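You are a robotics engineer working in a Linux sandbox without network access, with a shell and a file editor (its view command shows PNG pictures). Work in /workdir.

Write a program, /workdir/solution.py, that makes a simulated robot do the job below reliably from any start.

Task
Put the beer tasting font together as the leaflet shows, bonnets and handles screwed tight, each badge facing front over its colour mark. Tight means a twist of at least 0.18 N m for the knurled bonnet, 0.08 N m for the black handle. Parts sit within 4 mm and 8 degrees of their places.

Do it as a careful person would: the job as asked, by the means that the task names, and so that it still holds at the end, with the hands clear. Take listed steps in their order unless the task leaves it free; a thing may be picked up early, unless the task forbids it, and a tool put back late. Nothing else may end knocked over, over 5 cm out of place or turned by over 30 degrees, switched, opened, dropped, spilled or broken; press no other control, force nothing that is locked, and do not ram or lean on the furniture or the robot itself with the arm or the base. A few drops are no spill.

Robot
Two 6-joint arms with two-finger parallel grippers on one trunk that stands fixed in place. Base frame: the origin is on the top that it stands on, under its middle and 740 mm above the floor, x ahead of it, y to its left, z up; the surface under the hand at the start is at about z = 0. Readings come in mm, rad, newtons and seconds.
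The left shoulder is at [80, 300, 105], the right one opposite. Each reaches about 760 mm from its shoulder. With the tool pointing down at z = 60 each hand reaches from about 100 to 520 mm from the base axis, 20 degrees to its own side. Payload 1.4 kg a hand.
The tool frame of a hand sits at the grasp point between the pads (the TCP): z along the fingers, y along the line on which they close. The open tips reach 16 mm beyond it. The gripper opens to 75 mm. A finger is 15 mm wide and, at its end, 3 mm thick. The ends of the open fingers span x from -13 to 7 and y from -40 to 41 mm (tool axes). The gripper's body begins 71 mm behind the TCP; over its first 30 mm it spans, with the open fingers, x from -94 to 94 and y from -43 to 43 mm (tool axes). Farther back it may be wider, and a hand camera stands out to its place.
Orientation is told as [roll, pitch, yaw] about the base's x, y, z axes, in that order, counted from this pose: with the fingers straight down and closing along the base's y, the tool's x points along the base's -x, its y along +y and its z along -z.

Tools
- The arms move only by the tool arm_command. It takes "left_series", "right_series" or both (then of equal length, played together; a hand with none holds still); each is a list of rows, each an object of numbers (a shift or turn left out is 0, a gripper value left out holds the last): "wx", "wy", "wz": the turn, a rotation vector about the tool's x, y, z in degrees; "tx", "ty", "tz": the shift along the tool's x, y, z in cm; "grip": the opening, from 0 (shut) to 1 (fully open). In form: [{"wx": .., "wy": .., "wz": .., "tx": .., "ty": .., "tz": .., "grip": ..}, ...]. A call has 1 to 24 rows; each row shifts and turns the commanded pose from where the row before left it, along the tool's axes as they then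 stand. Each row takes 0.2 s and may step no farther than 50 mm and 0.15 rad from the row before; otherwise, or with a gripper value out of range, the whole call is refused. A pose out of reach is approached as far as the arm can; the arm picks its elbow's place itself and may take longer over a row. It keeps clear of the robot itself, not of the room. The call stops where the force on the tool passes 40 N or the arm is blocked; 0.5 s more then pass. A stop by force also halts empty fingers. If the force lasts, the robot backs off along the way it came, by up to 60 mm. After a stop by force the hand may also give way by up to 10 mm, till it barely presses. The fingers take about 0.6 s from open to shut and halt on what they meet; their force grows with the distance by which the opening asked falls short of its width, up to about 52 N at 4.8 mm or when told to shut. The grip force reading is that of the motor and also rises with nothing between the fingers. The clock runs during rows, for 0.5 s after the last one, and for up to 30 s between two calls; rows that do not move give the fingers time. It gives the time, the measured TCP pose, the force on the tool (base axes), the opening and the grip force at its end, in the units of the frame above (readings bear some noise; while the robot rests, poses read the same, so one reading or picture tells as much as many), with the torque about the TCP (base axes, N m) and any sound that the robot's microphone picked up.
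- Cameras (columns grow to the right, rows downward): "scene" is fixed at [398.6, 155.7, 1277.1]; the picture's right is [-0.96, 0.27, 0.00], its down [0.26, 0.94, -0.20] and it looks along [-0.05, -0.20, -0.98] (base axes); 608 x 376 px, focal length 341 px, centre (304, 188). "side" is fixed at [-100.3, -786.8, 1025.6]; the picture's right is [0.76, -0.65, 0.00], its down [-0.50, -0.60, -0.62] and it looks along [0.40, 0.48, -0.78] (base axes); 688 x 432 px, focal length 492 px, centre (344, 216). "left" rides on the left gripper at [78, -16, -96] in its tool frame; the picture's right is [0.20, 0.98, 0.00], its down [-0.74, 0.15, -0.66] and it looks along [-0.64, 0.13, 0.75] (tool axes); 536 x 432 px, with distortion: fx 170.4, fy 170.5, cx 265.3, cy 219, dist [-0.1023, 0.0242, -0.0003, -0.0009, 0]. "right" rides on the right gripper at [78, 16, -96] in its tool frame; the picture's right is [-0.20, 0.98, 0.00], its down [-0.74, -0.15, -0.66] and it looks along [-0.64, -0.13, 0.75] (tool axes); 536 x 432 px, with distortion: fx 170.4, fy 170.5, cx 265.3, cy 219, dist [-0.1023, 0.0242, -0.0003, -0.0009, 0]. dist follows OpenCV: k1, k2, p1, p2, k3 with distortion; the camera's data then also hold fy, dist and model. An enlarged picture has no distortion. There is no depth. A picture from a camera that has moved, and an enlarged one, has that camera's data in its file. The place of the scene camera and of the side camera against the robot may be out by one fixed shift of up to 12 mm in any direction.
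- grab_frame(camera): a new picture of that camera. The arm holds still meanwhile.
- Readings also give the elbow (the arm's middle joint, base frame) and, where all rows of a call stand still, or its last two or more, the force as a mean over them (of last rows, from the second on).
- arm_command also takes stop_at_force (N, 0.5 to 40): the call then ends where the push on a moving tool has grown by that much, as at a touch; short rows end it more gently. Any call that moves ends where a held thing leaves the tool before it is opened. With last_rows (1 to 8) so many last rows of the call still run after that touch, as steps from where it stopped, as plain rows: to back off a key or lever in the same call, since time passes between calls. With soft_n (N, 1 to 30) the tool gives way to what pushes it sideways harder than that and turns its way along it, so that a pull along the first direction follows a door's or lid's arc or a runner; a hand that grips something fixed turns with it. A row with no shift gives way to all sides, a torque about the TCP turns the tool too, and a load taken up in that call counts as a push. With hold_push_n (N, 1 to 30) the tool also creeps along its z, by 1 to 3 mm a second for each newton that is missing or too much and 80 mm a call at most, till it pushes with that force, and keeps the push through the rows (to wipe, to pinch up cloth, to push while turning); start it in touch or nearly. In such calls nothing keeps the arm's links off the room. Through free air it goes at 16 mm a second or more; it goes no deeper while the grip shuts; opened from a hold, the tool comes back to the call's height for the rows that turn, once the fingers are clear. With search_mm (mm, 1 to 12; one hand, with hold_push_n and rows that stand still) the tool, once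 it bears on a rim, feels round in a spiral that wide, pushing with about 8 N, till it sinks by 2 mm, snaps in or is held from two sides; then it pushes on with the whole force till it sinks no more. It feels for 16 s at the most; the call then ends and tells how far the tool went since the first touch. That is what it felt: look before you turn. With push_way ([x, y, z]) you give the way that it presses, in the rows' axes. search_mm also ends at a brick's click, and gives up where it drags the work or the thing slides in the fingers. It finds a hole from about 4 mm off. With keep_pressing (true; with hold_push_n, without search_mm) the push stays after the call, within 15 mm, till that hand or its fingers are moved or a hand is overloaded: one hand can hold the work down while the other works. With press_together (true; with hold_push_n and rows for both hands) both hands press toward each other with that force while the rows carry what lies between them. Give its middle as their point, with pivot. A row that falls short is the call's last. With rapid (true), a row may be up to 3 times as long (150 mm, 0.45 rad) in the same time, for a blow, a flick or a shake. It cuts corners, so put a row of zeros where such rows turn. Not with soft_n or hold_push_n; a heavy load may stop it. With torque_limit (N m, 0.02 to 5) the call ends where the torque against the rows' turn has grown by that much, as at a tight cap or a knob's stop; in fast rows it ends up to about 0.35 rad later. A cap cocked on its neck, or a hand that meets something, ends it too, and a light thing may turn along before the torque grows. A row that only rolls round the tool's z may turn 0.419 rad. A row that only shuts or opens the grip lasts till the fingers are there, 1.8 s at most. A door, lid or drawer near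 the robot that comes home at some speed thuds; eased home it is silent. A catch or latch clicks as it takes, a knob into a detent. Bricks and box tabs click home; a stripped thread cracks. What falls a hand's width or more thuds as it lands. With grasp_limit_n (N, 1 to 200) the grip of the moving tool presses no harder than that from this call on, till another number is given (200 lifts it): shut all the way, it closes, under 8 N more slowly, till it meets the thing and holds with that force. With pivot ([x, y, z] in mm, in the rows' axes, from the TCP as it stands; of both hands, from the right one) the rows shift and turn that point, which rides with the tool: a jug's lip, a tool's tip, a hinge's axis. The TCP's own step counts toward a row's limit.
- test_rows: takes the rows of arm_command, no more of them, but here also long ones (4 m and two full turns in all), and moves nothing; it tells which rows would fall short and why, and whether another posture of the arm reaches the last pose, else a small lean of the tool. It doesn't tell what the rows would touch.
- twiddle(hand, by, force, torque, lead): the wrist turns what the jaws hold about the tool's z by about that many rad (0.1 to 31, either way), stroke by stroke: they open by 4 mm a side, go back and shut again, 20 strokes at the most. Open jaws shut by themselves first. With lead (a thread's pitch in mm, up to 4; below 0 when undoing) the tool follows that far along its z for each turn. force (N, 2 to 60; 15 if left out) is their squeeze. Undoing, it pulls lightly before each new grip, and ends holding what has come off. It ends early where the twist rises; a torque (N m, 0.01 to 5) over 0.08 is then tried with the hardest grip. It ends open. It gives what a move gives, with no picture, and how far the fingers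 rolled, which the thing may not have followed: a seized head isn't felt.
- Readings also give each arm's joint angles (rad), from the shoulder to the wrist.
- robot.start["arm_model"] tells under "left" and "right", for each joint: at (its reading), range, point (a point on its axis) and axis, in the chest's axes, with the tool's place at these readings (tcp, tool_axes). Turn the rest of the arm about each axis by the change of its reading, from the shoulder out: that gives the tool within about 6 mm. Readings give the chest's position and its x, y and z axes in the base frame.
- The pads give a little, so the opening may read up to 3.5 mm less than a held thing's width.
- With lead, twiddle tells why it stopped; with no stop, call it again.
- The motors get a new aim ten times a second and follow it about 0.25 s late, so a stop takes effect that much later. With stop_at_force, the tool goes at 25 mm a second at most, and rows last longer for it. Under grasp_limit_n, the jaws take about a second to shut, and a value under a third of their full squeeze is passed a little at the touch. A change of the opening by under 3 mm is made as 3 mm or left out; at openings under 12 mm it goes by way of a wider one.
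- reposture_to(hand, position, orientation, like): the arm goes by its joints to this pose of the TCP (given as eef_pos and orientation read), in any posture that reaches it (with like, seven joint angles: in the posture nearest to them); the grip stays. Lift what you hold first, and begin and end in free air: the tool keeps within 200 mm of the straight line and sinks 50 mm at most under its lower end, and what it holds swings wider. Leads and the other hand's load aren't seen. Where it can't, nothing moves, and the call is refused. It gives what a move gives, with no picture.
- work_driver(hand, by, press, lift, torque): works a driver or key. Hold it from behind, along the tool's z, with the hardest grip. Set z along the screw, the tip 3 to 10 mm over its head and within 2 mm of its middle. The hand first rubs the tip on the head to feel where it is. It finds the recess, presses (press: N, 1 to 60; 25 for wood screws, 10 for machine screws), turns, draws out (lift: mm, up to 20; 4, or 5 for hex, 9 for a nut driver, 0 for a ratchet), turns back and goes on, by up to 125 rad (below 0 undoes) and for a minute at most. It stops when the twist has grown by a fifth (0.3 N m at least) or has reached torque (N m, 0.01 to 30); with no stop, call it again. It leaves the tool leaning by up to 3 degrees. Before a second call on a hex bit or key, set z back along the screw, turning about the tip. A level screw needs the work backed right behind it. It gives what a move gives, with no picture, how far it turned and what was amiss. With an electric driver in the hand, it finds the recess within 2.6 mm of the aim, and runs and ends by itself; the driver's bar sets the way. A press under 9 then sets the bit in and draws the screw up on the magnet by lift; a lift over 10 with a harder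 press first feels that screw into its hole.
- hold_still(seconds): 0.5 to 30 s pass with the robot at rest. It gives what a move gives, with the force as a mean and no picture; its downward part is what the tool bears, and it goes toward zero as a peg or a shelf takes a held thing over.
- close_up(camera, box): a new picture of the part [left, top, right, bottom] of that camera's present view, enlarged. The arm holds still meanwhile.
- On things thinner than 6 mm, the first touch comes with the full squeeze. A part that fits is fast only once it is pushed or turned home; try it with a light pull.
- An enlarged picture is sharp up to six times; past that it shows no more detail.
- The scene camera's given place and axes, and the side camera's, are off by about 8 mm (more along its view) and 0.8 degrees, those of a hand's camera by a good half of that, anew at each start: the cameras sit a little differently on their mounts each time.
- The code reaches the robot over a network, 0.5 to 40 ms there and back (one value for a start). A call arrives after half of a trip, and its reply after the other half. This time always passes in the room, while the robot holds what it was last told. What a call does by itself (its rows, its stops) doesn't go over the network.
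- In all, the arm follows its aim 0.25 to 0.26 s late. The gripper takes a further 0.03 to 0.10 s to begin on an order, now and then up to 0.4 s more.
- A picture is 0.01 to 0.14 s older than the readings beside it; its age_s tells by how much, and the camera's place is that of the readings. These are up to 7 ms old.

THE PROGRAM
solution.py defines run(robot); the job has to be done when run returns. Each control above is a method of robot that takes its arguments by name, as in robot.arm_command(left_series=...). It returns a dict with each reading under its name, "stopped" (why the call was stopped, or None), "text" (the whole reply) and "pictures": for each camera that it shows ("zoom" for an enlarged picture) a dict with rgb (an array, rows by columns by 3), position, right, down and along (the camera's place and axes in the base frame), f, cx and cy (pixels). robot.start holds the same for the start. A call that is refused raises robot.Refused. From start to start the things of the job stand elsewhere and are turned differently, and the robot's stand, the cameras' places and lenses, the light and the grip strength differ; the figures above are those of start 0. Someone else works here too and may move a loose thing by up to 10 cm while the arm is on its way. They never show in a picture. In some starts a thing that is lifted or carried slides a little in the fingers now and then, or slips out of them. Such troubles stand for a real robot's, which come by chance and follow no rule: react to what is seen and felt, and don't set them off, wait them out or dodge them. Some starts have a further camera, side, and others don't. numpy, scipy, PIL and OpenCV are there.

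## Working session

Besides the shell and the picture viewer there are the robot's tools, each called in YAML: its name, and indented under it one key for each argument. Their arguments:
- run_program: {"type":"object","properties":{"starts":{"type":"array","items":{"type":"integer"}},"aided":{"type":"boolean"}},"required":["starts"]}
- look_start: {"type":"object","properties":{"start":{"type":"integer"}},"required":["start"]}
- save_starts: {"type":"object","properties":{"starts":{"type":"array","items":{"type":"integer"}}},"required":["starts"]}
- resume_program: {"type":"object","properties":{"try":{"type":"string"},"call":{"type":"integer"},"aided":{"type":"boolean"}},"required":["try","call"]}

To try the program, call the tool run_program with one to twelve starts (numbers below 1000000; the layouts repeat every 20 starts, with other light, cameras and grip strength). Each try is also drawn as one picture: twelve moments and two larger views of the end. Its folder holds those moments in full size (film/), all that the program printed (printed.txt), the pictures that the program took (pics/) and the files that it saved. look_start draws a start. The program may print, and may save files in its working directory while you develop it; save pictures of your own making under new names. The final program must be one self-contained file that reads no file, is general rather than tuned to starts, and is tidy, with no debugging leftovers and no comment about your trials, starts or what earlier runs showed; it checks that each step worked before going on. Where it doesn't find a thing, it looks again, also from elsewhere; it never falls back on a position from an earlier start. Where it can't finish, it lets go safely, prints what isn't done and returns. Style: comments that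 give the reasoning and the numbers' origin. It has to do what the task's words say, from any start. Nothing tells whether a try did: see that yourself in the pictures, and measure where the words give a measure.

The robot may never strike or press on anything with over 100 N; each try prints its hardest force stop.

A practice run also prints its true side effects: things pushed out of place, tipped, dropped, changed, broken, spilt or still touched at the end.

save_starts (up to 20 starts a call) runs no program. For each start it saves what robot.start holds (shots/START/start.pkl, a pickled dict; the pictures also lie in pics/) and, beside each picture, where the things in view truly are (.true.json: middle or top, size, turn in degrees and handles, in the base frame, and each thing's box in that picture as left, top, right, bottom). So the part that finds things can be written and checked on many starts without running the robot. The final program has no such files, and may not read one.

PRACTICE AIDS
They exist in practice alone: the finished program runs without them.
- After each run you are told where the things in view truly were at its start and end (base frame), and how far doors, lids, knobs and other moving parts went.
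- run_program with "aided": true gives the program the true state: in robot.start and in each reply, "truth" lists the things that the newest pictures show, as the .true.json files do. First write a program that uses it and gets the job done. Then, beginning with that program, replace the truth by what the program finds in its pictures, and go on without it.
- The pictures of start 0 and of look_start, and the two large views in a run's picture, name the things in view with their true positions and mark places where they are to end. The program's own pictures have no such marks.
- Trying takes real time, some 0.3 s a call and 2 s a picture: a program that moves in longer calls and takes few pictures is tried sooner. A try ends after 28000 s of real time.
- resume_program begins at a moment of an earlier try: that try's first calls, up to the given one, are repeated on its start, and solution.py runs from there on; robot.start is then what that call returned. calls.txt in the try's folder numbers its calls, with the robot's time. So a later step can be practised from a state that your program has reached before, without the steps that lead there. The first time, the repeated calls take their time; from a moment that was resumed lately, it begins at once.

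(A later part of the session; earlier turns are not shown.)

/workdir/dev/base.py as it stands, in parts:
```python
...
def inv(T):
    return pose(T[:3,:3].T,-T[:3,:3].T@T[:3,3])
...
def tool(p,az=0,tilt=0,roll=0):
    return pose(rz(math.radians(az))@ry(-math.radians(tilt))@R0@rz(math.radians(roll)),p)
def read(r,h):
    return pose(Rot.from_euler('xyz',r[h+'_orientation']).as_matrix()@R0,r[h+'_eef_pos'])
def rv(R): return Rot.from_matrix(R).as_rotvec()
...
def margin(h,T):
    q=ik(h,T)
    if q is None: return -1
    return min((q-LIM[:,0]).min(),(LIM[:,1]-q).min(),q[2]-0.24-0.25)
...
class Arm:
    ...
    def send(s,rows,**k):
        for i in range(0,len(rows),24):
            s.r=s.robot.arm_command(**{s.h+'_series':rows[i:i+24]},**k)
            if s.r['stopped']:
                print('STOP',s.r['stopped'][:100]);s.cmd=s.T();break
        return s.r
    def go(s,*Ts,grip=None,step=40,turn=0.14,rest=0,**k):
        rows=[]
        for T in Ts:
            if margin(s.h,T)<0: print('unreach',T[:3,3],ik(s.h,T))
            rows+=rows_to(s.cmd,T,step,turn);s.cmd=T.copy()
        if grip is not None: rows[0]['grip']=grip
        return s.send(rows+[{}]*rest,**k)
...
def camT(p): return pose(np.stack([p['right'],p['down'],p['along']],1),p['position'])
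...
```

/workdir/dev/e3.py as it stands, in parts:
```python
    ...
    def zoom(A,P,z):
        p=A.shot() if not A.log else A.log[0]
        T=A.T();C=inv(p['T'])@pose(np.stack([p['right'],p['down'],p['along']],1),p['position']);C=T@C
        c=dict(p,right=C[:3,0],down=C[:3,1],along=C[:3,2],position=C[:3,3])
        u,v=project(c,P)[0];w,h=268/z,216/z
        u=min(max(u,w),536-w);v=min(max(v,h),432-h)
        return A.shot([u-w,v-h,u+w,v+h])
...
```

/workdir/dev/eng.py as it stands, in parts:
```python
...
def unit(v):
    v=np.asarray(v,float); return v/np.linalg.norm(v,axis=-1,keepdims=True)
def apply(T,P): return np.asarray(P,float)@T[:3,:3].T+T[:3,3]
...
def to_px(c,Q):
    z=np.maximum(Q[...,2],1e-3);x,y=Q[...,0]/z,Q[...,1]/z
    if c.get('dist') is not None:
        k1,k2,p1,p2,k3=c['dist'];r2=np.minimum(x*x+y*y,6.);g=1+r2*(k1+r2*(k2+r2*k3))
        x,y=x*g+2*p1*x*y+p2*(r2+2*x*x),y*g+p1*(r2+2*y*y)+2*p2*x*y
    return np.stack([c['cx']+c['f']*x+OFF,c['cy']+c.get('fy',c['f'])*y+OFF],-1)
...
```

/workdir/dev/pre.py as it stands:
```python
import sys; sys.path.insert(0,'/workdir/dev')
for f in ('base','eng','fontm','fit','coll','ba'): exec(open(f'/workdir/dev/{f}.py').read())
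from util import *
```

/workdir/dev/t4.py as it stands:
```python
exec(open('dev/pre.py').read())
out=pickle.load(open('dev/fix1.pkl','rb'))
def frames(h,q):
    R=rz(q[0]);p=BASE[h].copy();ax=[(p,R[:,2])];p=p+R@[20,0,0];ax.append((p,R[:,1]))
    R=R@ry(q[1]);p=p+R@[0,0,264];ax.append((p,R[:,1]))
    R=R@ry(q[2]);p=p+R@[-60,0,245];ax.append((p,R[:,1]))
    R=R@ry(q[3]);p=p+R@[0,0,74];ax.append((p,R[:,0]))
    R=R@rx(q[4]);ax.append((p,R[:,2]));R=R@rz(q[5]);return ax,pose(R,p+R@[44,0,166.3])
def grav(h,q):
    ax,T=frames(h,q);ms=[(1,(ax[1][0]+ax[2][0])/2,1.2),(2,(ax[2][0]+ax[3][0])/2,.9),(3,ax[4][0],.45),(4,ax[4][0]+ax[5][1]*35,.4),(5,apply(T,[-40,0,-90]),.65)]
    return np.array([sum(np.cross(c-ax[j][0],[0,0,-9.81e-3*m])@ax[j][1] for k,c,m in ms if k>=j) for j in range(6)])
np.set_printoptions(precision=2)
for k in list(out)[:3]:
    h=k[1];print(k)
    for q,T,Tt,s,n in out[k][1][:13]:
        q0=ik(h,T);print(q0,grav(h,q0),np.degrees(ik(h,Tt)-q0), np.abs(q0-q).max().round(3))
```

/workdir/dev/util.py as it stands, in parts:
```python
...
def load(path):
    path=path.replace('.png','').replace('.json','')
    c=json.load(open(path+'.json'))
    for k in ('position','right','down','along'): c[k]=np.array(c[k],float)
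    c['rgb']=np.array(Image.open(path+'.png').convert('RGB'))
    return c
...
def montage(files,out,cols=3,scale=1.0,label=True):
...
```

View /workdir/pics/m1.png

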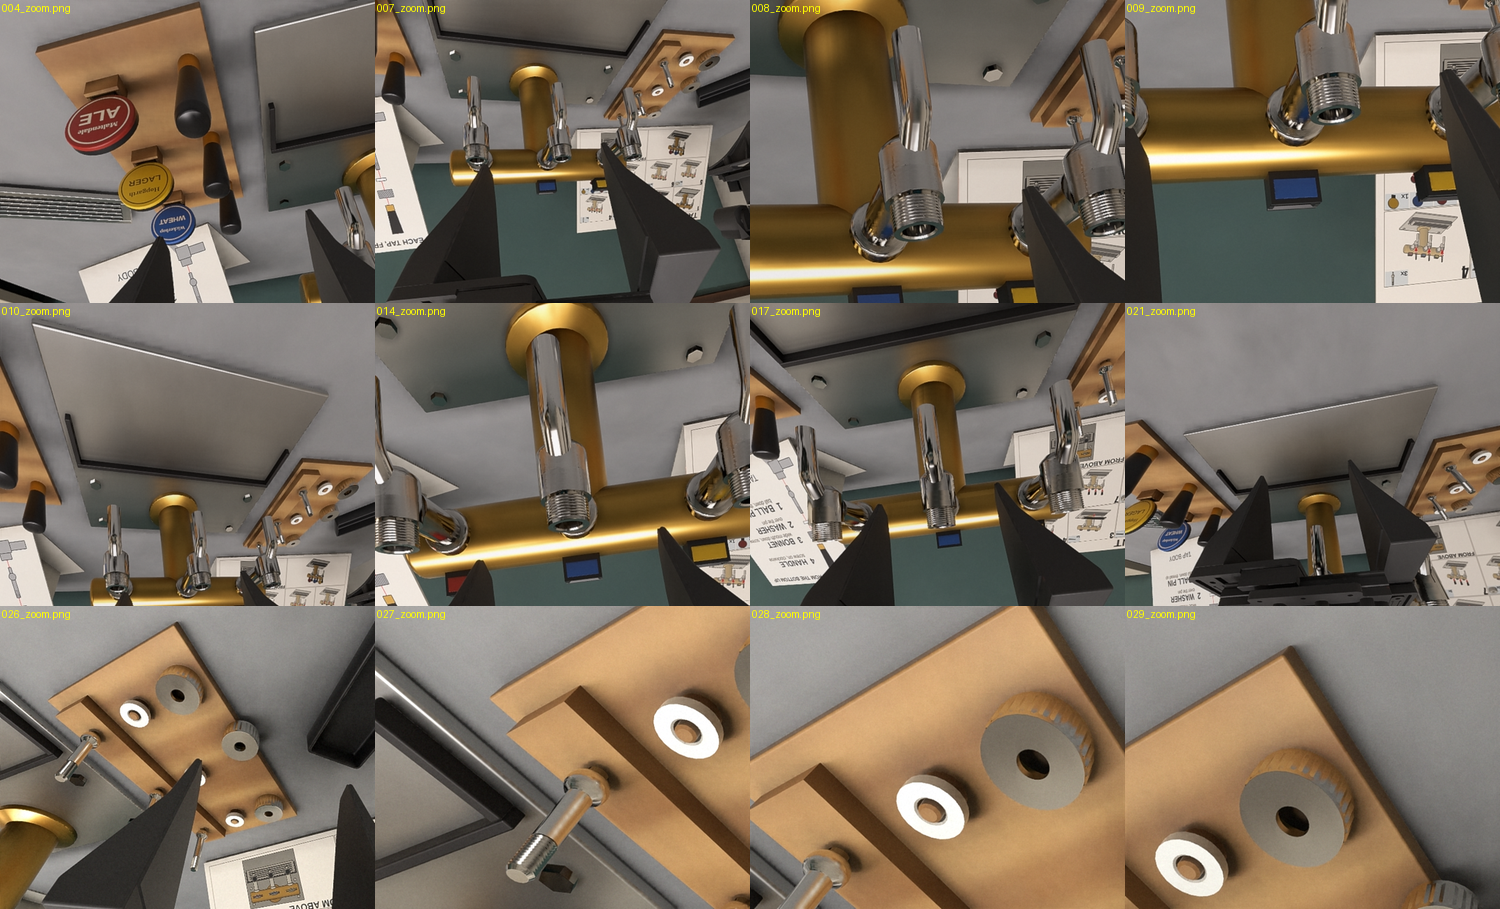

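```bash
cd /workdir; cat > dev/t5.py <<'EOF'
exec(open('dev/pre.py').read())
out=pickle.load(open('dev/fix1.pkl','rb'))
src=open('dev/t4.py').read();exec(src[src.index('def frames'):src.index('np.set_print')])
def jac(h,q,p):
    ax,T=frames(h,q);return np.array([np.r_[np.cross(a,p-o),a] for o,a in ax]).T
def rigid(p):
    J=np.eye(6);J[:3,3:]=np.array([np.cross(e,p) for e in np.eye(3)]).T;return J
sc=np.r_[[1]*3,[200]*3]
def feats(h,q,T,M,mode,qp):
    C=T@M;p=C[:3,3];J=jac(h,q,p);g=grav(h,q);F=[J*.03]
    F.append(rigid(p-[400,-150,0])*np.r_[10,10,3,.005,.005,.02])
    A=np.zeros((6,6));A[:3,:3]=C[:3,:3];A[3:,3:]=C[:3,:3];F.append(A*np.r_[1,1,1,.01,.01,.01])
    if 'g' in mode: F.append(J*g*np.r_[.004,.004,.004,.01,.01,.01])
    if 'b' in mode: F.append(J*np.tanh(g/.15)*.01)
    if 'd' in mode: F.append(J*np.sign(q-qp)*.005)
    if 's' in mode: F.append(J*(q-np.r_[0,.3,1.5,.5,0,0])*.01)
    if 'c' in mode: F+= [J*np.sin(q)*.01,J*np.cos(q)*.01]
    if 'C' in mode: F+= [J*np.sin(2*q)*.004,J*np.cos(2*q)*.004]
    if 'l' in mode:
        ax,_=frames(h,q)
        for k in (1,2,3): F.append(np.r_[unit(ax[k+1][0]-ax[k][0]),0,0,0][:,None]*1.)
    return np.hstack(F)
if __name__=='__main__':
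  for mode in ('','g','gb','gd','gbd','gs','gc','gcC','gbdc','gl'):
    res=[];X=[]
    for k,(M,R) in out.items():
        h=k[1];Fs=[];ys=[];qp=R[0][0]
        for q,T,Tt,s,n in R:
            Fs.append(feats(h,q,T,M,mode,qp)*sc[:,None]);qp=q;C,Ct=T@M,Tt@M;ys.append(np.r_[Ct[:3,3]-C[:3,3],rv(Ct[:3,:3]@C[:3,:3].T)]*sc)
        Fs=np.array(Fs);ys=np.array(ys)
        for i in range(len(ys)):
            m=np.arange(len(ys))!=i;A=Fs[m].reshape(-1,Fs.shape[2]);x=np.linalg.solve(A.T@A+np.eye(A.shape[1])*.5,A.T@ys[m].ravel());res.append(ys[i]-Fs[i]@x)
        X.append(x)
    res=np.array(res);print(mode,np.median(np.abs(res),0)*1.48,res.std(0))
    if mode in('gbd',):
        for x in X: print(np.degrees(x[:6]*.03),x[6:9]*[10,10,3],x[18:24],x[24:30],x[30:36])
EOF
python dev/t5.py
```

```text
 [0.88 0.7  1.38 0.76 1.13 0.61] [0.83 0.94 1.43 0.71 1.15 0.62]
g [0.72 0.78 1.23 0.56 1.09 0.64] [0.74 0.9  1.42 0.65 1.07 0.62]
gb [0.73 0.8  1.2  0.55 1.03 0.67] [0.76 0.91 1.42 0.66 1.08 0.6 ]
gd [0.73 0.84 1.37 0.56 0.99 0.54] [0.72 0.95 1.48 0.66 1.07 0.59]
gbd [0.77 0.86 1.33 0.55 1.   0.55] [0.74 0.96 1.47 0.67 1.07 0.58]
[ 0.44  0.39 -0.52  2.48 -0.92  2.37] [ 7.24 -5.54 -5.9 ] [ 0.    0.27 -0.04  0.71  0.44  0.  ] [ 0.    0.08 -0.1   0.83  0.17  0.03] [-0.24 -0.26 -0.29 -0.21  0.04 -0.27]
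[-0.67  0.56  0.41  1.53 -2.97 -1.88] [12.07 -2.73 -0.96] [ 0.    0.48 -0.15  0.46 -0.02  0.01] [0.   0.11 0.08 0.29 0.27 0.1 ] [-0.39  0.11  0.06  0.01 -0.16 -0.15]
[ 0.33  0.42  0.12  1.93 -0.54  2.69] [ 6.46 -5.31 -6.81] [ 0.    0.21 -0.53  1.3   0.64  0.01] [ 0.    0.08  0.02  0.7  -0.13  0.08] [-0.32 -0.42 -0.48 -0.29  0.04 -0.19]
[-0.57  0.57  1.06  1.32 -2.87 -2.61] [11.14 -3.04 -0.45] [ 0.    0.74 -0.67  0.6  -0.21 -0.  ] [ 0.   -0.07  0.21  0.26  0.17 -0.  ] [-0.33  0.27  0.16  0.04  0.   -0.16]
[ 0.57  0.34 -1.2   2.72 -0.81  2.78] [ 8.06 -7.06 -6.27] [0.   0.25 0.54 0.24 0.55 0.02] [ 0.    0.07 -0.23  0.98  0.18  0.14] [-0.32 -0.19 -0.2  -0.13  0.1  -0.31]
[-0.6   0.42  1.01  1.17 -2.86 -1.89] [11.88 -2.47  0.45] [ 0.    0.55 -0.3   0.52 -0.34  0.01] [0.   0.15 0.2  0.22 0.3  0.04] [-0.45 -0.07  0.07  0.1  -0.1  -0.09]
[ 0.36  0.25 -0.17  2.28 -0.61  2.6 ] [ 8.09 -7.23 -3.68] [0.   0.29 0.02 0.77 0.29 0.01] [ 0.    0.05 -0.03  0.46 -0.12  0.06] [-0.14 -0.23 -0.4  -0.29  0.27 -0.29]
[-0.61  0.6   1.21  1.33 -2.98 -1.95] [11.52 -3.23 -0.65] [ 0.    0.52 -0.85  0.55 -0.16  0.02] [0.   0.14 0.24 0.25 0.18 0.12] [-0.37 -0.01  0.08  0.07 -0.12 -0.18]
gs [0.71 0.77 1.18 0.47 0.97 0.65] [0.73 0.88 1.41 0.64 1.02 0.63]
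gc [0.75 0.76 1.13 0.51 0.94 0.64] [0.74 0.91 1.4  0.67 1.04 0.66]
gcC [0.75 0.79 1.12 0.57 0.96 0.63] [0.74 0.94 1.4  0.7  1.05 0.67]
gbdc [0.78 0.75 1.17 0.56 0.9  0.65] [0.72 0.94 1.43 0.69 1.04 0.64]
gl [0.69 0.8  1.18 0.58 0.97 0.64] [0.73 0.92 1.4  0.66 1.04 0.61]
```

```bash
cd /workdir; python -c "
exec(open('dev/pre.py').read())
f=sorted(glob.glob('runs/006_start0/pics/*zoom.png'))+sorted(glob.glob('runs/004_start0/pics/03*zoom.png'))+['runs/003_start0/pics/058_zoom.png']
montage(f[:12],'pics/m1.png',4,0.7)"; cat dev/e4.py dev/e3.py
```

```text
def run(robot):
    L=Arm(robot,'left');R=Arm(robot,'right')
    R.go(tool([190,-330,140],0,0),tool([150,-170,110],0,0),rest=1)
    L.go(tool([300,300,150],0,0),tool([220,200,180],-50,30),tool([190,60,200],-90,70),rest=1)
    print(L.T())
    for T,g in ((tool([150,-150,110],0,0),1),(tool([170,-130,110],85,0),1),(tool([170,-130,110],85,0),0.1),(tool([220,-150,130],10,45),0.3)):
        R.go(T,grip=g,rest=2);print(R.T()[:3,3])
        L.r=R.r
        zoom(L,(R.T()@[0,0,-25,1])[:3],5);L.log[-1]['other']=R.T()
        zoom(L,(R.T()@[0,0,-100,1])[:3],2.2);L.log[-1]['other']=R.T()
    pickle.dump(L.log+R.log,open('log.pkl','wb'))
def run(robot):
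    t0=time.time()
    L=Arm(robot,'left');R=Arm(robot,'right')
    def zoom(A,P,z):
        p=A.shot() if not A.log else A.log[0]
        T=A.T();C=inv(p['T'])@pose(np.stack([p['right'],p['down'],p['along']],1),p['position']);C=T@C
        c=dict(p,right=C[:3,0],down=C[:3,1],along=C[:3,2],position=C[:3,3])
        u,v=project(c,P)[0];w,h=268/z,216/z
        u=min(max(u,w),536-w);v=min(max(v,h),432-h)
        return A.shot([u-w,v-h,u+w,v+h])
    for A,s in ((L,1),(R,-1)):
        A.go(tool([300,s*300,150],0,0),tool([200,s*170,110],-s*60,-10),rest=1)
        A.shot()
        for g in (1,0.6,0.25,0):
            A.send([dict(grip=g),{}]);print(A.r[A.h+'_gripper_width'])
            zoom(A,(A.T()@[0,0,-15,1])[:3],3)
        A.shot()
        A.send([dict(grip=1)])
        A.go(tool([270,s*300,150],0,0))
    if abs(robot.start['left_eef_pos'][0]-397.5)<0.05:
        R.go(tool([170,-130,110],0,0),rest=1)
        L.go(tool([200,150,150],-70,30),tool([170,10,130],-90,45),rest=1)
        L.shot();zoom(L,R.T()[:3,3]+[0,0,20],3);zoom(L,R.T()[:3,3]+[0,0,100],1.5)
    pickle.dump(L.log+R.log,open('log.pkl','wb'))
    print(t0,time.time())
```

View /workdir/pics/m1.png

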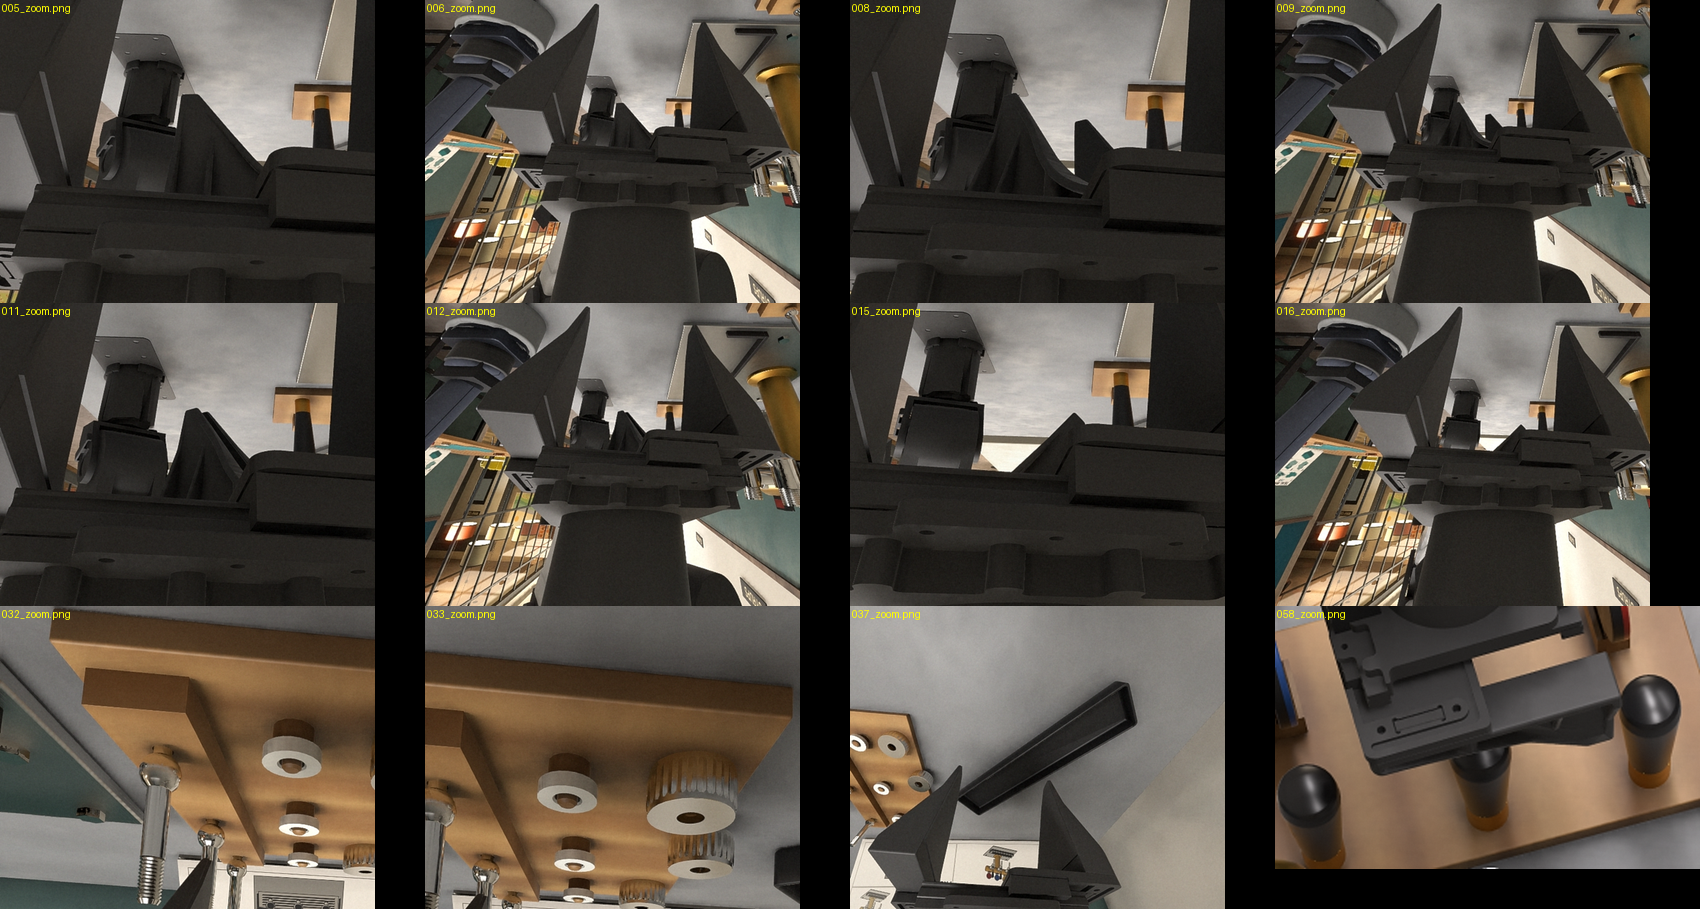

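```bash
cd /workdir; cat > dev/e6.py <<'EOF'
def aim(h,target,dist,az,tilt,off=8):
    T=tool([0,0,0],az,tilt);d=T[:3,:3]@[-math.sin(math.radians(off)),0,math.cos(math.radians(off))]
    T[:3,3]=np.array(target)-dist*d-T[:3,:3]@[78,-16 if h=='left' else 16,-97];return T
def run(robot):
    L=Arm(robot,'left');R=Arm(robot,'right')
    def Z(A,P,z,tag): zoom(A,P,z);A.log[-1]['tag']=tag;return A.log[-1]
    R.go(tool([270,-400,170],0,15))
    for A,s in ((R,-1),(L,1)):
        A.go(tool([180,s*300,170],0,15),tool([150,s*100,110],-s*75,0),rest=1)
        for g in (1,0.6,0.25,0):
            A.send([dict(grip=g),{}]);Z(A,(A.T()@[0,0,-15,1])[:3],2.6,'cal')
        A.send([dict(grip=1)]);A.go(tool([200,s*300,170],0,15))
    # handle board
    for T in (tool([200,-400,130],0,30),tool([210,-470,110],25,45),tool([200,-330,110],-20,45),tool([280,-540,130],60,40),tool([290,-400,160],0,10)):
        if T[2,3]==160: R.go(tool([240,-480,170],30,30))
        R.go(T,rest=1);Z(R,[338,-400,30],1.8,'hb');Z(R,[262,-395,45],3.5,'hb')
    for T in (tool([290,-560,120],-20,10),tool([250,-560,70],-30,45),tool([330,-560,110],-70,30),tool([200,-620,60],10,50)):
        R.go(T,rest=1);Z(R,[372,-618,7],1.5,'grid');Z(R,[260,-600,7],4,'grid')
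    R.go(tool([200,-560,170],0,30),tool([200,-300,170],0,30))
    for T in (tool([290,330,130],0,10),tool([200,330,70],0,45),tool([230,420,70],-30,45),tool([300,450,110],-70,30)):
        L.go(T,rest=1);Z(L,[361,325,11],1.5,'tray');Z(L,[280,380,11],4,'tray')
    L.go(tool([230,330,200],-40,40),tool([200,170,200],-90,75),rest=1)
    for T,g in ((tool([170,-150,110],0,0),1),(tool([170,-150,110],-85,0),1),(tool([170,-150,110],85,0),.3),(tool([220,-150,130],10,45),0.3)):
        R.go(T,grip=g,rest=2);L.r=R.r
        c=Z(L,(R.T()@[0,0,-80,1])[:3],3.2,'hand');c['other']=R.T();c['ow']=R.r['right_gripper_width']
    pickle.dump(L.log+R.log,open('log.pkl','wb'))
EOF
python - <<'EOF'
exec(open('dev/pre.py').read())
print(margin('left',tool([200,170,200],-90,75)),margin('left',tool([200,170,140],-90,65)))
for T in (tool([200,-400,130],0,30),tool([210,-470,110],25,45),tool([200,-330,110],-20,45),tool([280,-540,130],60,40),tool([290,-400,160],0,10),tool([290,-560,120],-20,10),tool([250,-560,70],-30,45),tool([330,-560,110],-70,30),tool([200,-620,60],10,50),tool([170,-150,110],-85,0),tool([170,-150,110],85,0)): print(round(margin('right',T),2),end=' ')
for T in (tool([290,330,130],0,10),tool([200,330,70],0,45),tool([230,420,70],-30,45),tool([300,450,110],-70,30)): print(round(margin('left',T),2),end=' ')
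t=json.load(open('shots/0/pics/000_scene.true.json'))
for x in t if isinstance(t,list) else t['things']: print(x)
EOF
```

```text
-0.26934238309101266 0.21604243649133537
0.39 0.23 0.37 -0.22 0.22 0.33 0.66 0.77 0.41 -0.18 0.26 0.35 0.32 0.47 0.08 {'name': 'ball pin', 'centre': [359.0, 50.0, 43.0], 'size': [14.0, 14.0, 66.0], 'yaw': -86.0, 'tilt': 0, 'foot_top_z': [10.0, 76.0]}
{'name': 'nylon washer', 'centre': [357.0, 95.0, 21.0], 'size': [21.0, 21.0, 5.0], 'yaw': -86.0, 'tilt': 0, 'foot_top_z': [18.0, 23.0]}
{'name': 'yellow beer badge', 'centre': [338.0, -428.0, 48.0], 'size': [58.0, 8.0, 76.0], 'yaw': -89.0, 'tilt': 0, 'foot_top_z': [10.0, 86.0]}
{'name': 'ball pin', 'centre': [434.0, 55.0, 43.0], 'size': [14.0, 14.0, 66.0], 'yaw': -86.0, 'tilt': 0, 'foot_top_z': [10.0, 76.0]}
{'name': 'nylon washer', 'centre': [432.0, 100.0, 21.0], 'size': [21.0, 21.0, 5.0], 'yaw': -86.0, 'tilt': 0, 'foot_top_z': [18.0, 23.0]}
{'name': 'blue beer badge', 'centre': [413.0, -427.0, 48.0], 'size': [58.0, 8.0, 76.0], 'yaw': -89.0, 'tilt': 0, 'foot_top_z': [10.0, 86.0], 'box': [258, 104, 264, 119]}
{'name': 'ball pin', 'centre': [509.0, 60.0, 43.0], 'size': [14.0, 14.0, 66.0], 'yaw': -86.0, 'tilt': 0, 'foot_top_z': [10.0, 76.0]}
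{'name': 'nylon washer', 'centre': [506.0, 105.0, 21.0], 'size': [21.0, 21.0, 5.0], 'yaw': -86.0, 'tilt': 0, 'foot_top_z': [18.0, 23.0]}
{'name': 'red beer badge', 'centre': [263.0, -429.0, 48.0], 'size': [58.0, 8.0, 76.0], 'yaw': -89.0, 'tilt': 0, 'foot_top_z': [10.0, 86.0], 'box': [296, 94, 302, 109]}
{'name': 'narrow drip tray', 'centre': [361.0, 325.0, 11.0], 'size': [270.0, 56.0, 22.0], 'yaw': 136.0, 'tilt': 0, 'foot_top_z': [0.0, 22.0], 'box': [293, 281, 366, 334]}
{'name': 'drip grid', 'centre': [372.0, -618.0, 7.0], 'size': [270.0, 56.0, 14.0], 'yaw': -114.0, 'tilt': 0, 'foot_top_z': [0.0, 14.0], 'box': [248, 41, 274, 103]}
{'name': 'knurled bonnet', 'centre': [354.0, 139.0, 18.0], 'size': [31.0, 31.0, 16.0], 'yaw': -86.0, 'tilt': 0, 'foot_top_z': [10.0, 26.0], 'box': [311, 249, 320, 258]}
{'name': 'black handle', 'centre': [262.0, -356.0, 48.0], 'size': [27.0, 27.0, 75.0], 'yaw': -89.0, 'tilt': 0, 'foot_top_z': [10.0, 85.0], 'box': [301, 113, 308, 126]}
{'name': 'knurled bonnet', 'centre': [411.0, 161.0, 18.0], 'size': [31.0, 31.0, 16.0], 'yaw': -167.0, 'tilt': 0, 'foot_top_z': [10.0, 26.0], 'box': [298, 260, 307, 269]}
{'name': 'black handle', 'centre': [337.0, -355.0, 48.0], 'size': [27.0, 27.0, 75.0], 'yaw': -89.0, 'tilt': 0, 'foot_top_z': [10.0, 85.0], 'box': [282, 121, 289, 131]}
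{'name': 'knurled bonnet', 'centre': [504.0, 149.0, 18.0], 'size': [31.0, 31.0, 16.0], 'yaw': -86.0, 'tilt': 0, 'foot_top_z': [10.0, 26.0], 'box': [271, 263, 280, 272]}
```

```bash
cd /workdir; sed -i 's/tool(\[280,-540,130\],60,40)/tool([290,-520,130],40,30)/; s/\[260,-600,7\]/[325,-725,7]/; s/tool(\[200,170,200\],-90,75)/tool([200,170,150],-85,65)/; s/tool(\[170,-150,110\],-85,0)/tool([170,-150,110],-55,0)/; s/tool(\[200,-620,60\],10,50)/tool([230,-700,60],-10,45)/;s/\[280,380,11\]/[275,408,11]/;s/tool(\[230,420,70\],-30,45)/tool([210,470,70],-10,45)/;s/tool(\[200,330,70\],0,45)/tool([220,330,70],20,45)/' dev/e6.py; cat dev/base.py dev/e6.py > solution.py
```

```text
(no output)
```

run_program:
  starts: [0]

```text
start 0: the program ran to its end; ended at 59 s after 73 calls; force stops 0; side effects: none; picture: runs/009_start0/film.png
truly, at the start (base frame, mm): ball pin middle [359.0, 50.0, 43.0], turned -86.0 degrees; nylon washer middle [357.0, 95.0, 21.0], turned -86.0 degrees; yellow beer badge middle [338.0, -428.0, 48.0], turned -89.0 degrees; ball pin middle [434.0, 55.0, 43.0], turned -86.0 degrees; nylon washer middle [432.0, 100.0, 21.0], turned -86.0 degrees; blue beer badge middle [413.0, -427.0, 48.0], turned -89.0 degrees; ball pin middle [509.0, 60.0, 43.0], turned -86.0 degrees; nylon washer middle [506.0, 105.0, 21.0], turned -86.0 degrees; red beer badge middle [263.0, -429.0, 48.0], turned -89.0 degrees; narrow drip tray middle [361.0, 325.0, 11.0], turned 136.0 degrees; drip grid middle [372.0, -618.0, 7.0], turned -114.0 degrees; knurled bonnet middle [354.0, 139.0, 18.0], turned -86.0 degrees; black handle middle [262.0, -356.0, 48.0], turned -89.0 degrees; knurled bonnet middle [411.0, 161.0, 18.0], turned -167.0 degrees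; black handle middle [337.0, -355.0, 48.0], turned -89.0 degrees; knurled bonnet middle [504.0, 149.0, 18.0], turned -86.0 degrees
truly, at the end (base frame, mm): ball pin middle [359.0, 50.0, 43.0], turned -86.0 degrees; nylon washer middle [357.0, 95.0, 21.0], turned -86.0 degrees; yellow beer badge middle [338.0, -428.0, 48.0], turned -89.0 degrees; ball pin middle [434.0, 55.0, 43.0], turned -86.0 degrees; nylon washer middle [432.0, 100.0, 21.0], turned -86.0 degrees; blue beer badge middle [413.0, -427.0, 48.0], turned -89.0 degrees; ball pin middle [509.0, 60.0, 43.0], turned -86.0 degrees; nylon washer middle [506.0, 105.0, 21.0], turned -86.0 degrees; red beer badge middle [263.0, -429.0, 48.0], turned -89.0 degrees; narrow drip tray middle [361.0, 325.0, 11.0], turned 136.0 degrees; drip grid middle [372.0, -618.0, 7.0], turned -114.0 degrees; knurled bonnet middle [354.0, 139.0, 18.0], turned -86.0 degrees; black handle middle [262.0, -356.0, 48.0], turned -89.0 degrees; knurled bonnet middle [411.0, 161.0, 18.0], turned -167.0 degrees; black handle middle [337.0, -355.0, 48.0], turned -89.0 degrees; knurled bonnet middle [504.0, 149.0, 18.0], turned -86.0 degrees
```

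```bash
cd /workdir; python -c "
exec(open('dev/pre.py').read())
L=pickle.load(open('runs/009_start0/log.pkl','rb'))
montage([c['rgb'][::-1,::-1] for c in L if c['tag']=='hand'],'pics/m1.png',2,1)
g=[c['rgb'][::-1,::-1] for c in L if c['tag']=='grid'];t=[c['rgb'][::-1,::-1] for c in L if c['tag']=='tray']
montage([g[1],g[3],g[4],g[7],t[1],t[5]],'pics/m2.png',3,1)"
```

```text
(no output)
```

View /workdir/pics/m1.png

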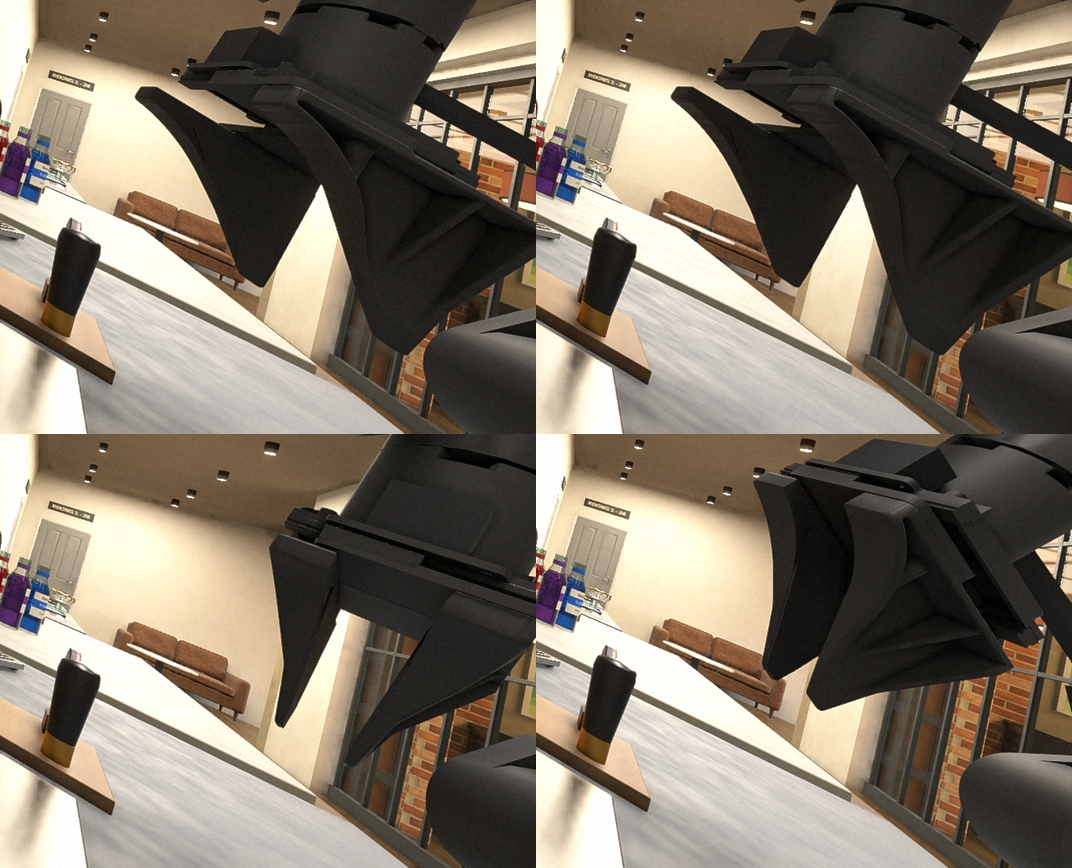

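View /workdir/pics/m2.png

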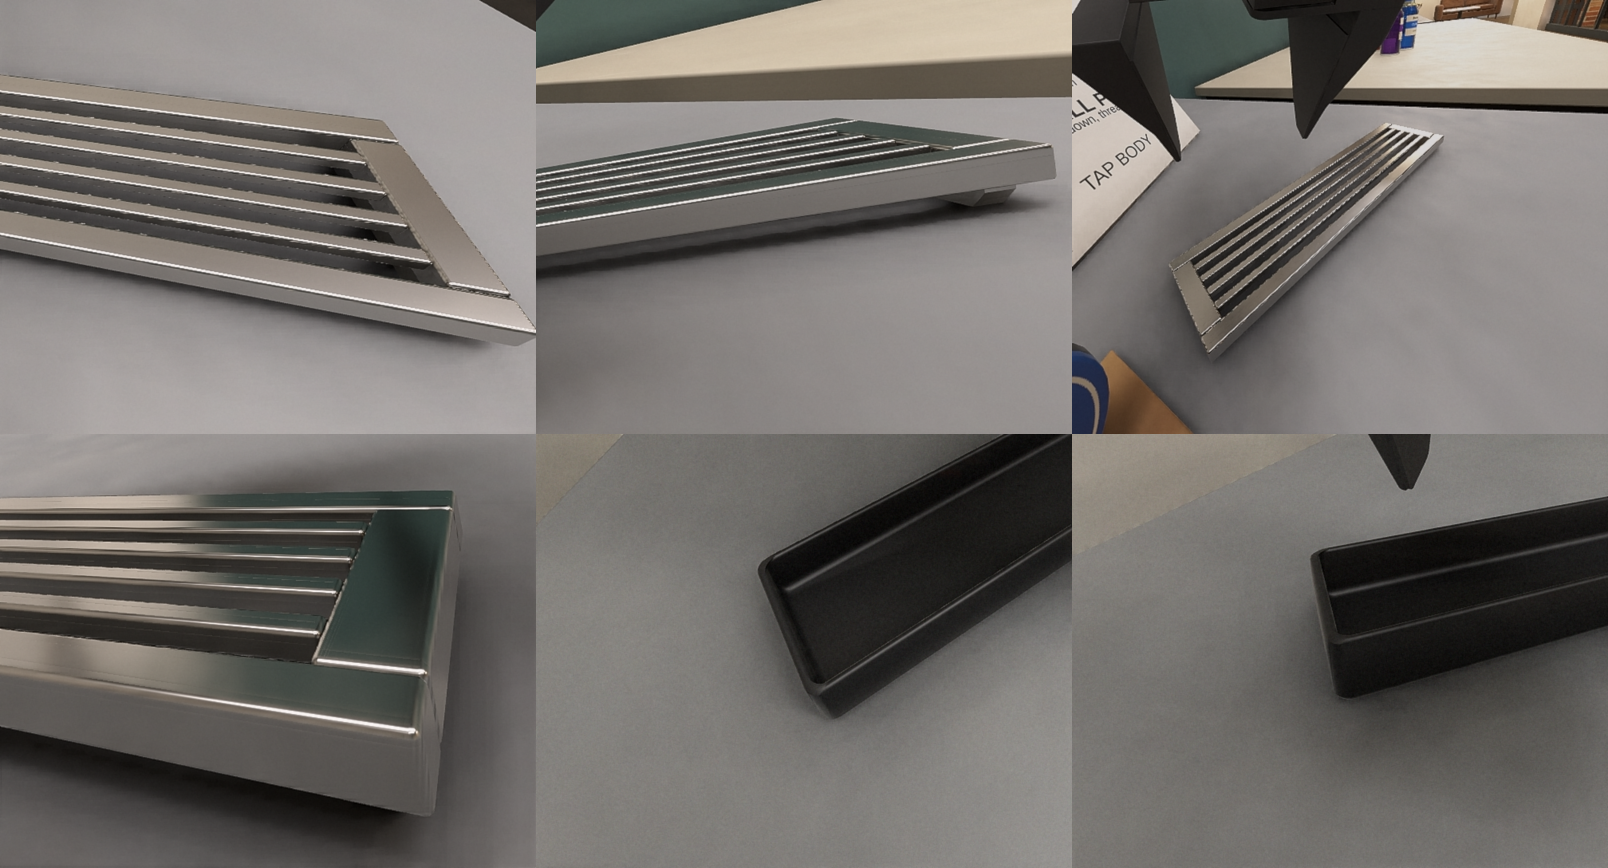

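```bash
cd /workdir; python -c "
exec(open('dev/pre.py').read())
ims=[]
for s in range(20):
    c=load(f'shots/{s}/pics/000_scene.png');print(s,c['position'].round(),c['rgb'].shape,round(c['f']),end=' | ')
    X,Y=np.meshgrid(np.arange(700,50,-3.),np.arange(600,-850,-3.),indexing='ij');P=np.stack([X,Y,0*X+10],-1)
    uv=to_px(c,apply(inv(camT(c)),P)).astype(np.float32);ims.append(cv2.remap(c['rgb'],uv[...,0],uv[...,1],cv2.INTER_LINEAR))
montage(ims,'pics/m1.png',4,1)"
```

```text
0 [ 399.  156. 1277.] (376, 608, 3) 341 | 1 [-114. -504. 1484.] (376, 608, 3) 516 | 2 [ 214.  219. 1202.] (376, 608, 3) 413 | 3 [-83.   1. 608.] (376, 608, 3) 239 | 4 [  39.   -6. 1228.] (376, 608, 3) 436 | 5 [  66.   45. 1267.] (376, 608, 3) 445 | 6 [ 398.  160. 1265.] (376, 608, 3) 335 | 7 [ 557.  120. 1251.] (376, 608, 3) 371 | 8 [-76.  -5. 616.] (376, 608, 3) 311 | 9 [ 654. -209. 1255.] (376, 608, 3) 510 | 10 [-81. -15. 612.] (376, 608, 3) 288 | 11 [-77. -11. 615.] (376, 608, 3) 272 | 12 [  48.  -42. 1225.] (376, 608, 3) 503 | 13 [-236.  125. 1548.] (376, 608, 3) 516 | 14 [ 275.   96. 1282.] (376, 608, 3) 399 | 15 [  38.   44. 1245.] (376, 608, 3) 516 | 16 [-74.  -4. 618.] (376, 608, 3) 295 | 17 [-73. -24. 622.] (376, 608, 3) 241 | 18 [  42. -494. 1530.] (376, 608, 3) 516 | 19 [ -61.  -30. 1249.] (376, 608, 3) 516 | 
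```

View /workdir/pics/m1.png

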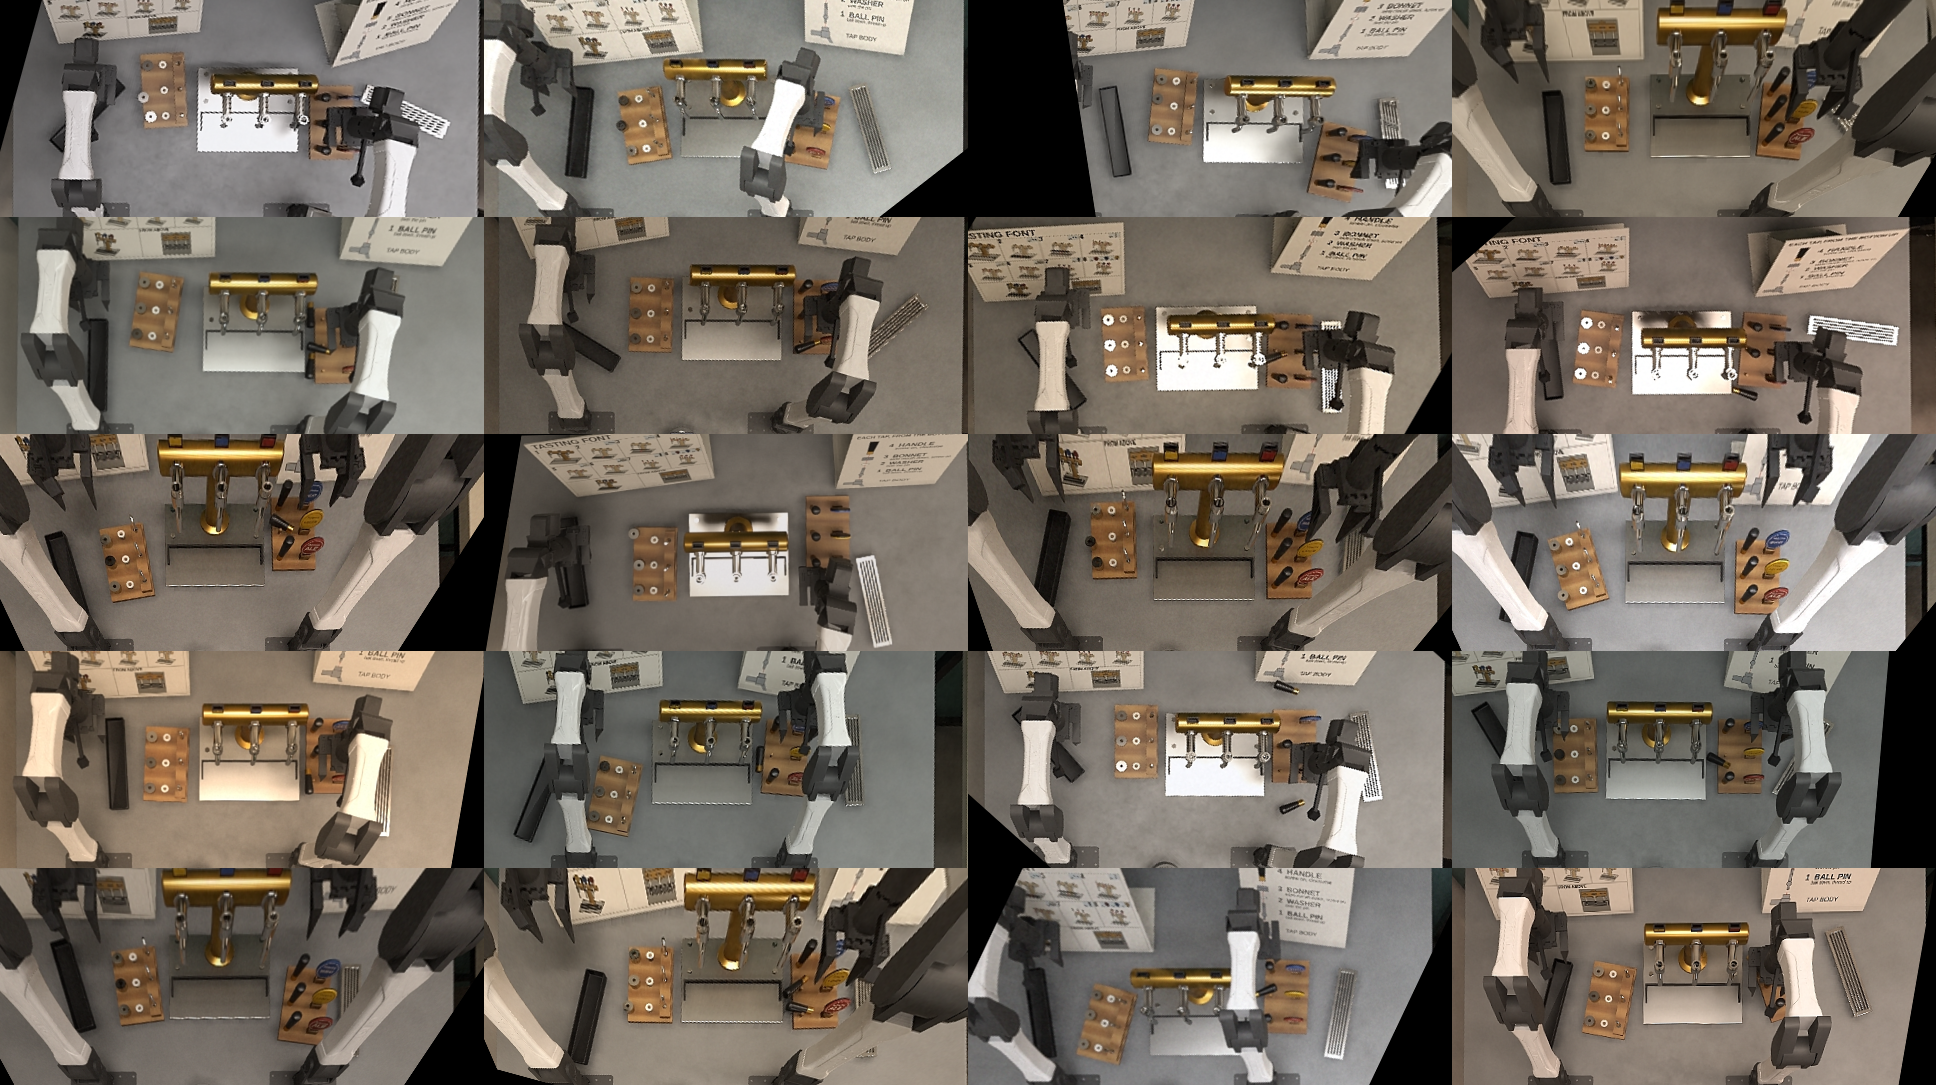

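```bash
cd /workdir; python -c "
exec(open('dev/pre.py').read())
L=pickle.load(open('runs/009_start0/log.pkl','rb'))
g=[c['rgb'][::-1,::-1] for c in L if c['tag']=='hb']
montage([g[0],g[3],g[5],g[6],g[7],g[8]],'pics/m2.png',3,1)"
```

```text
(no output)
```

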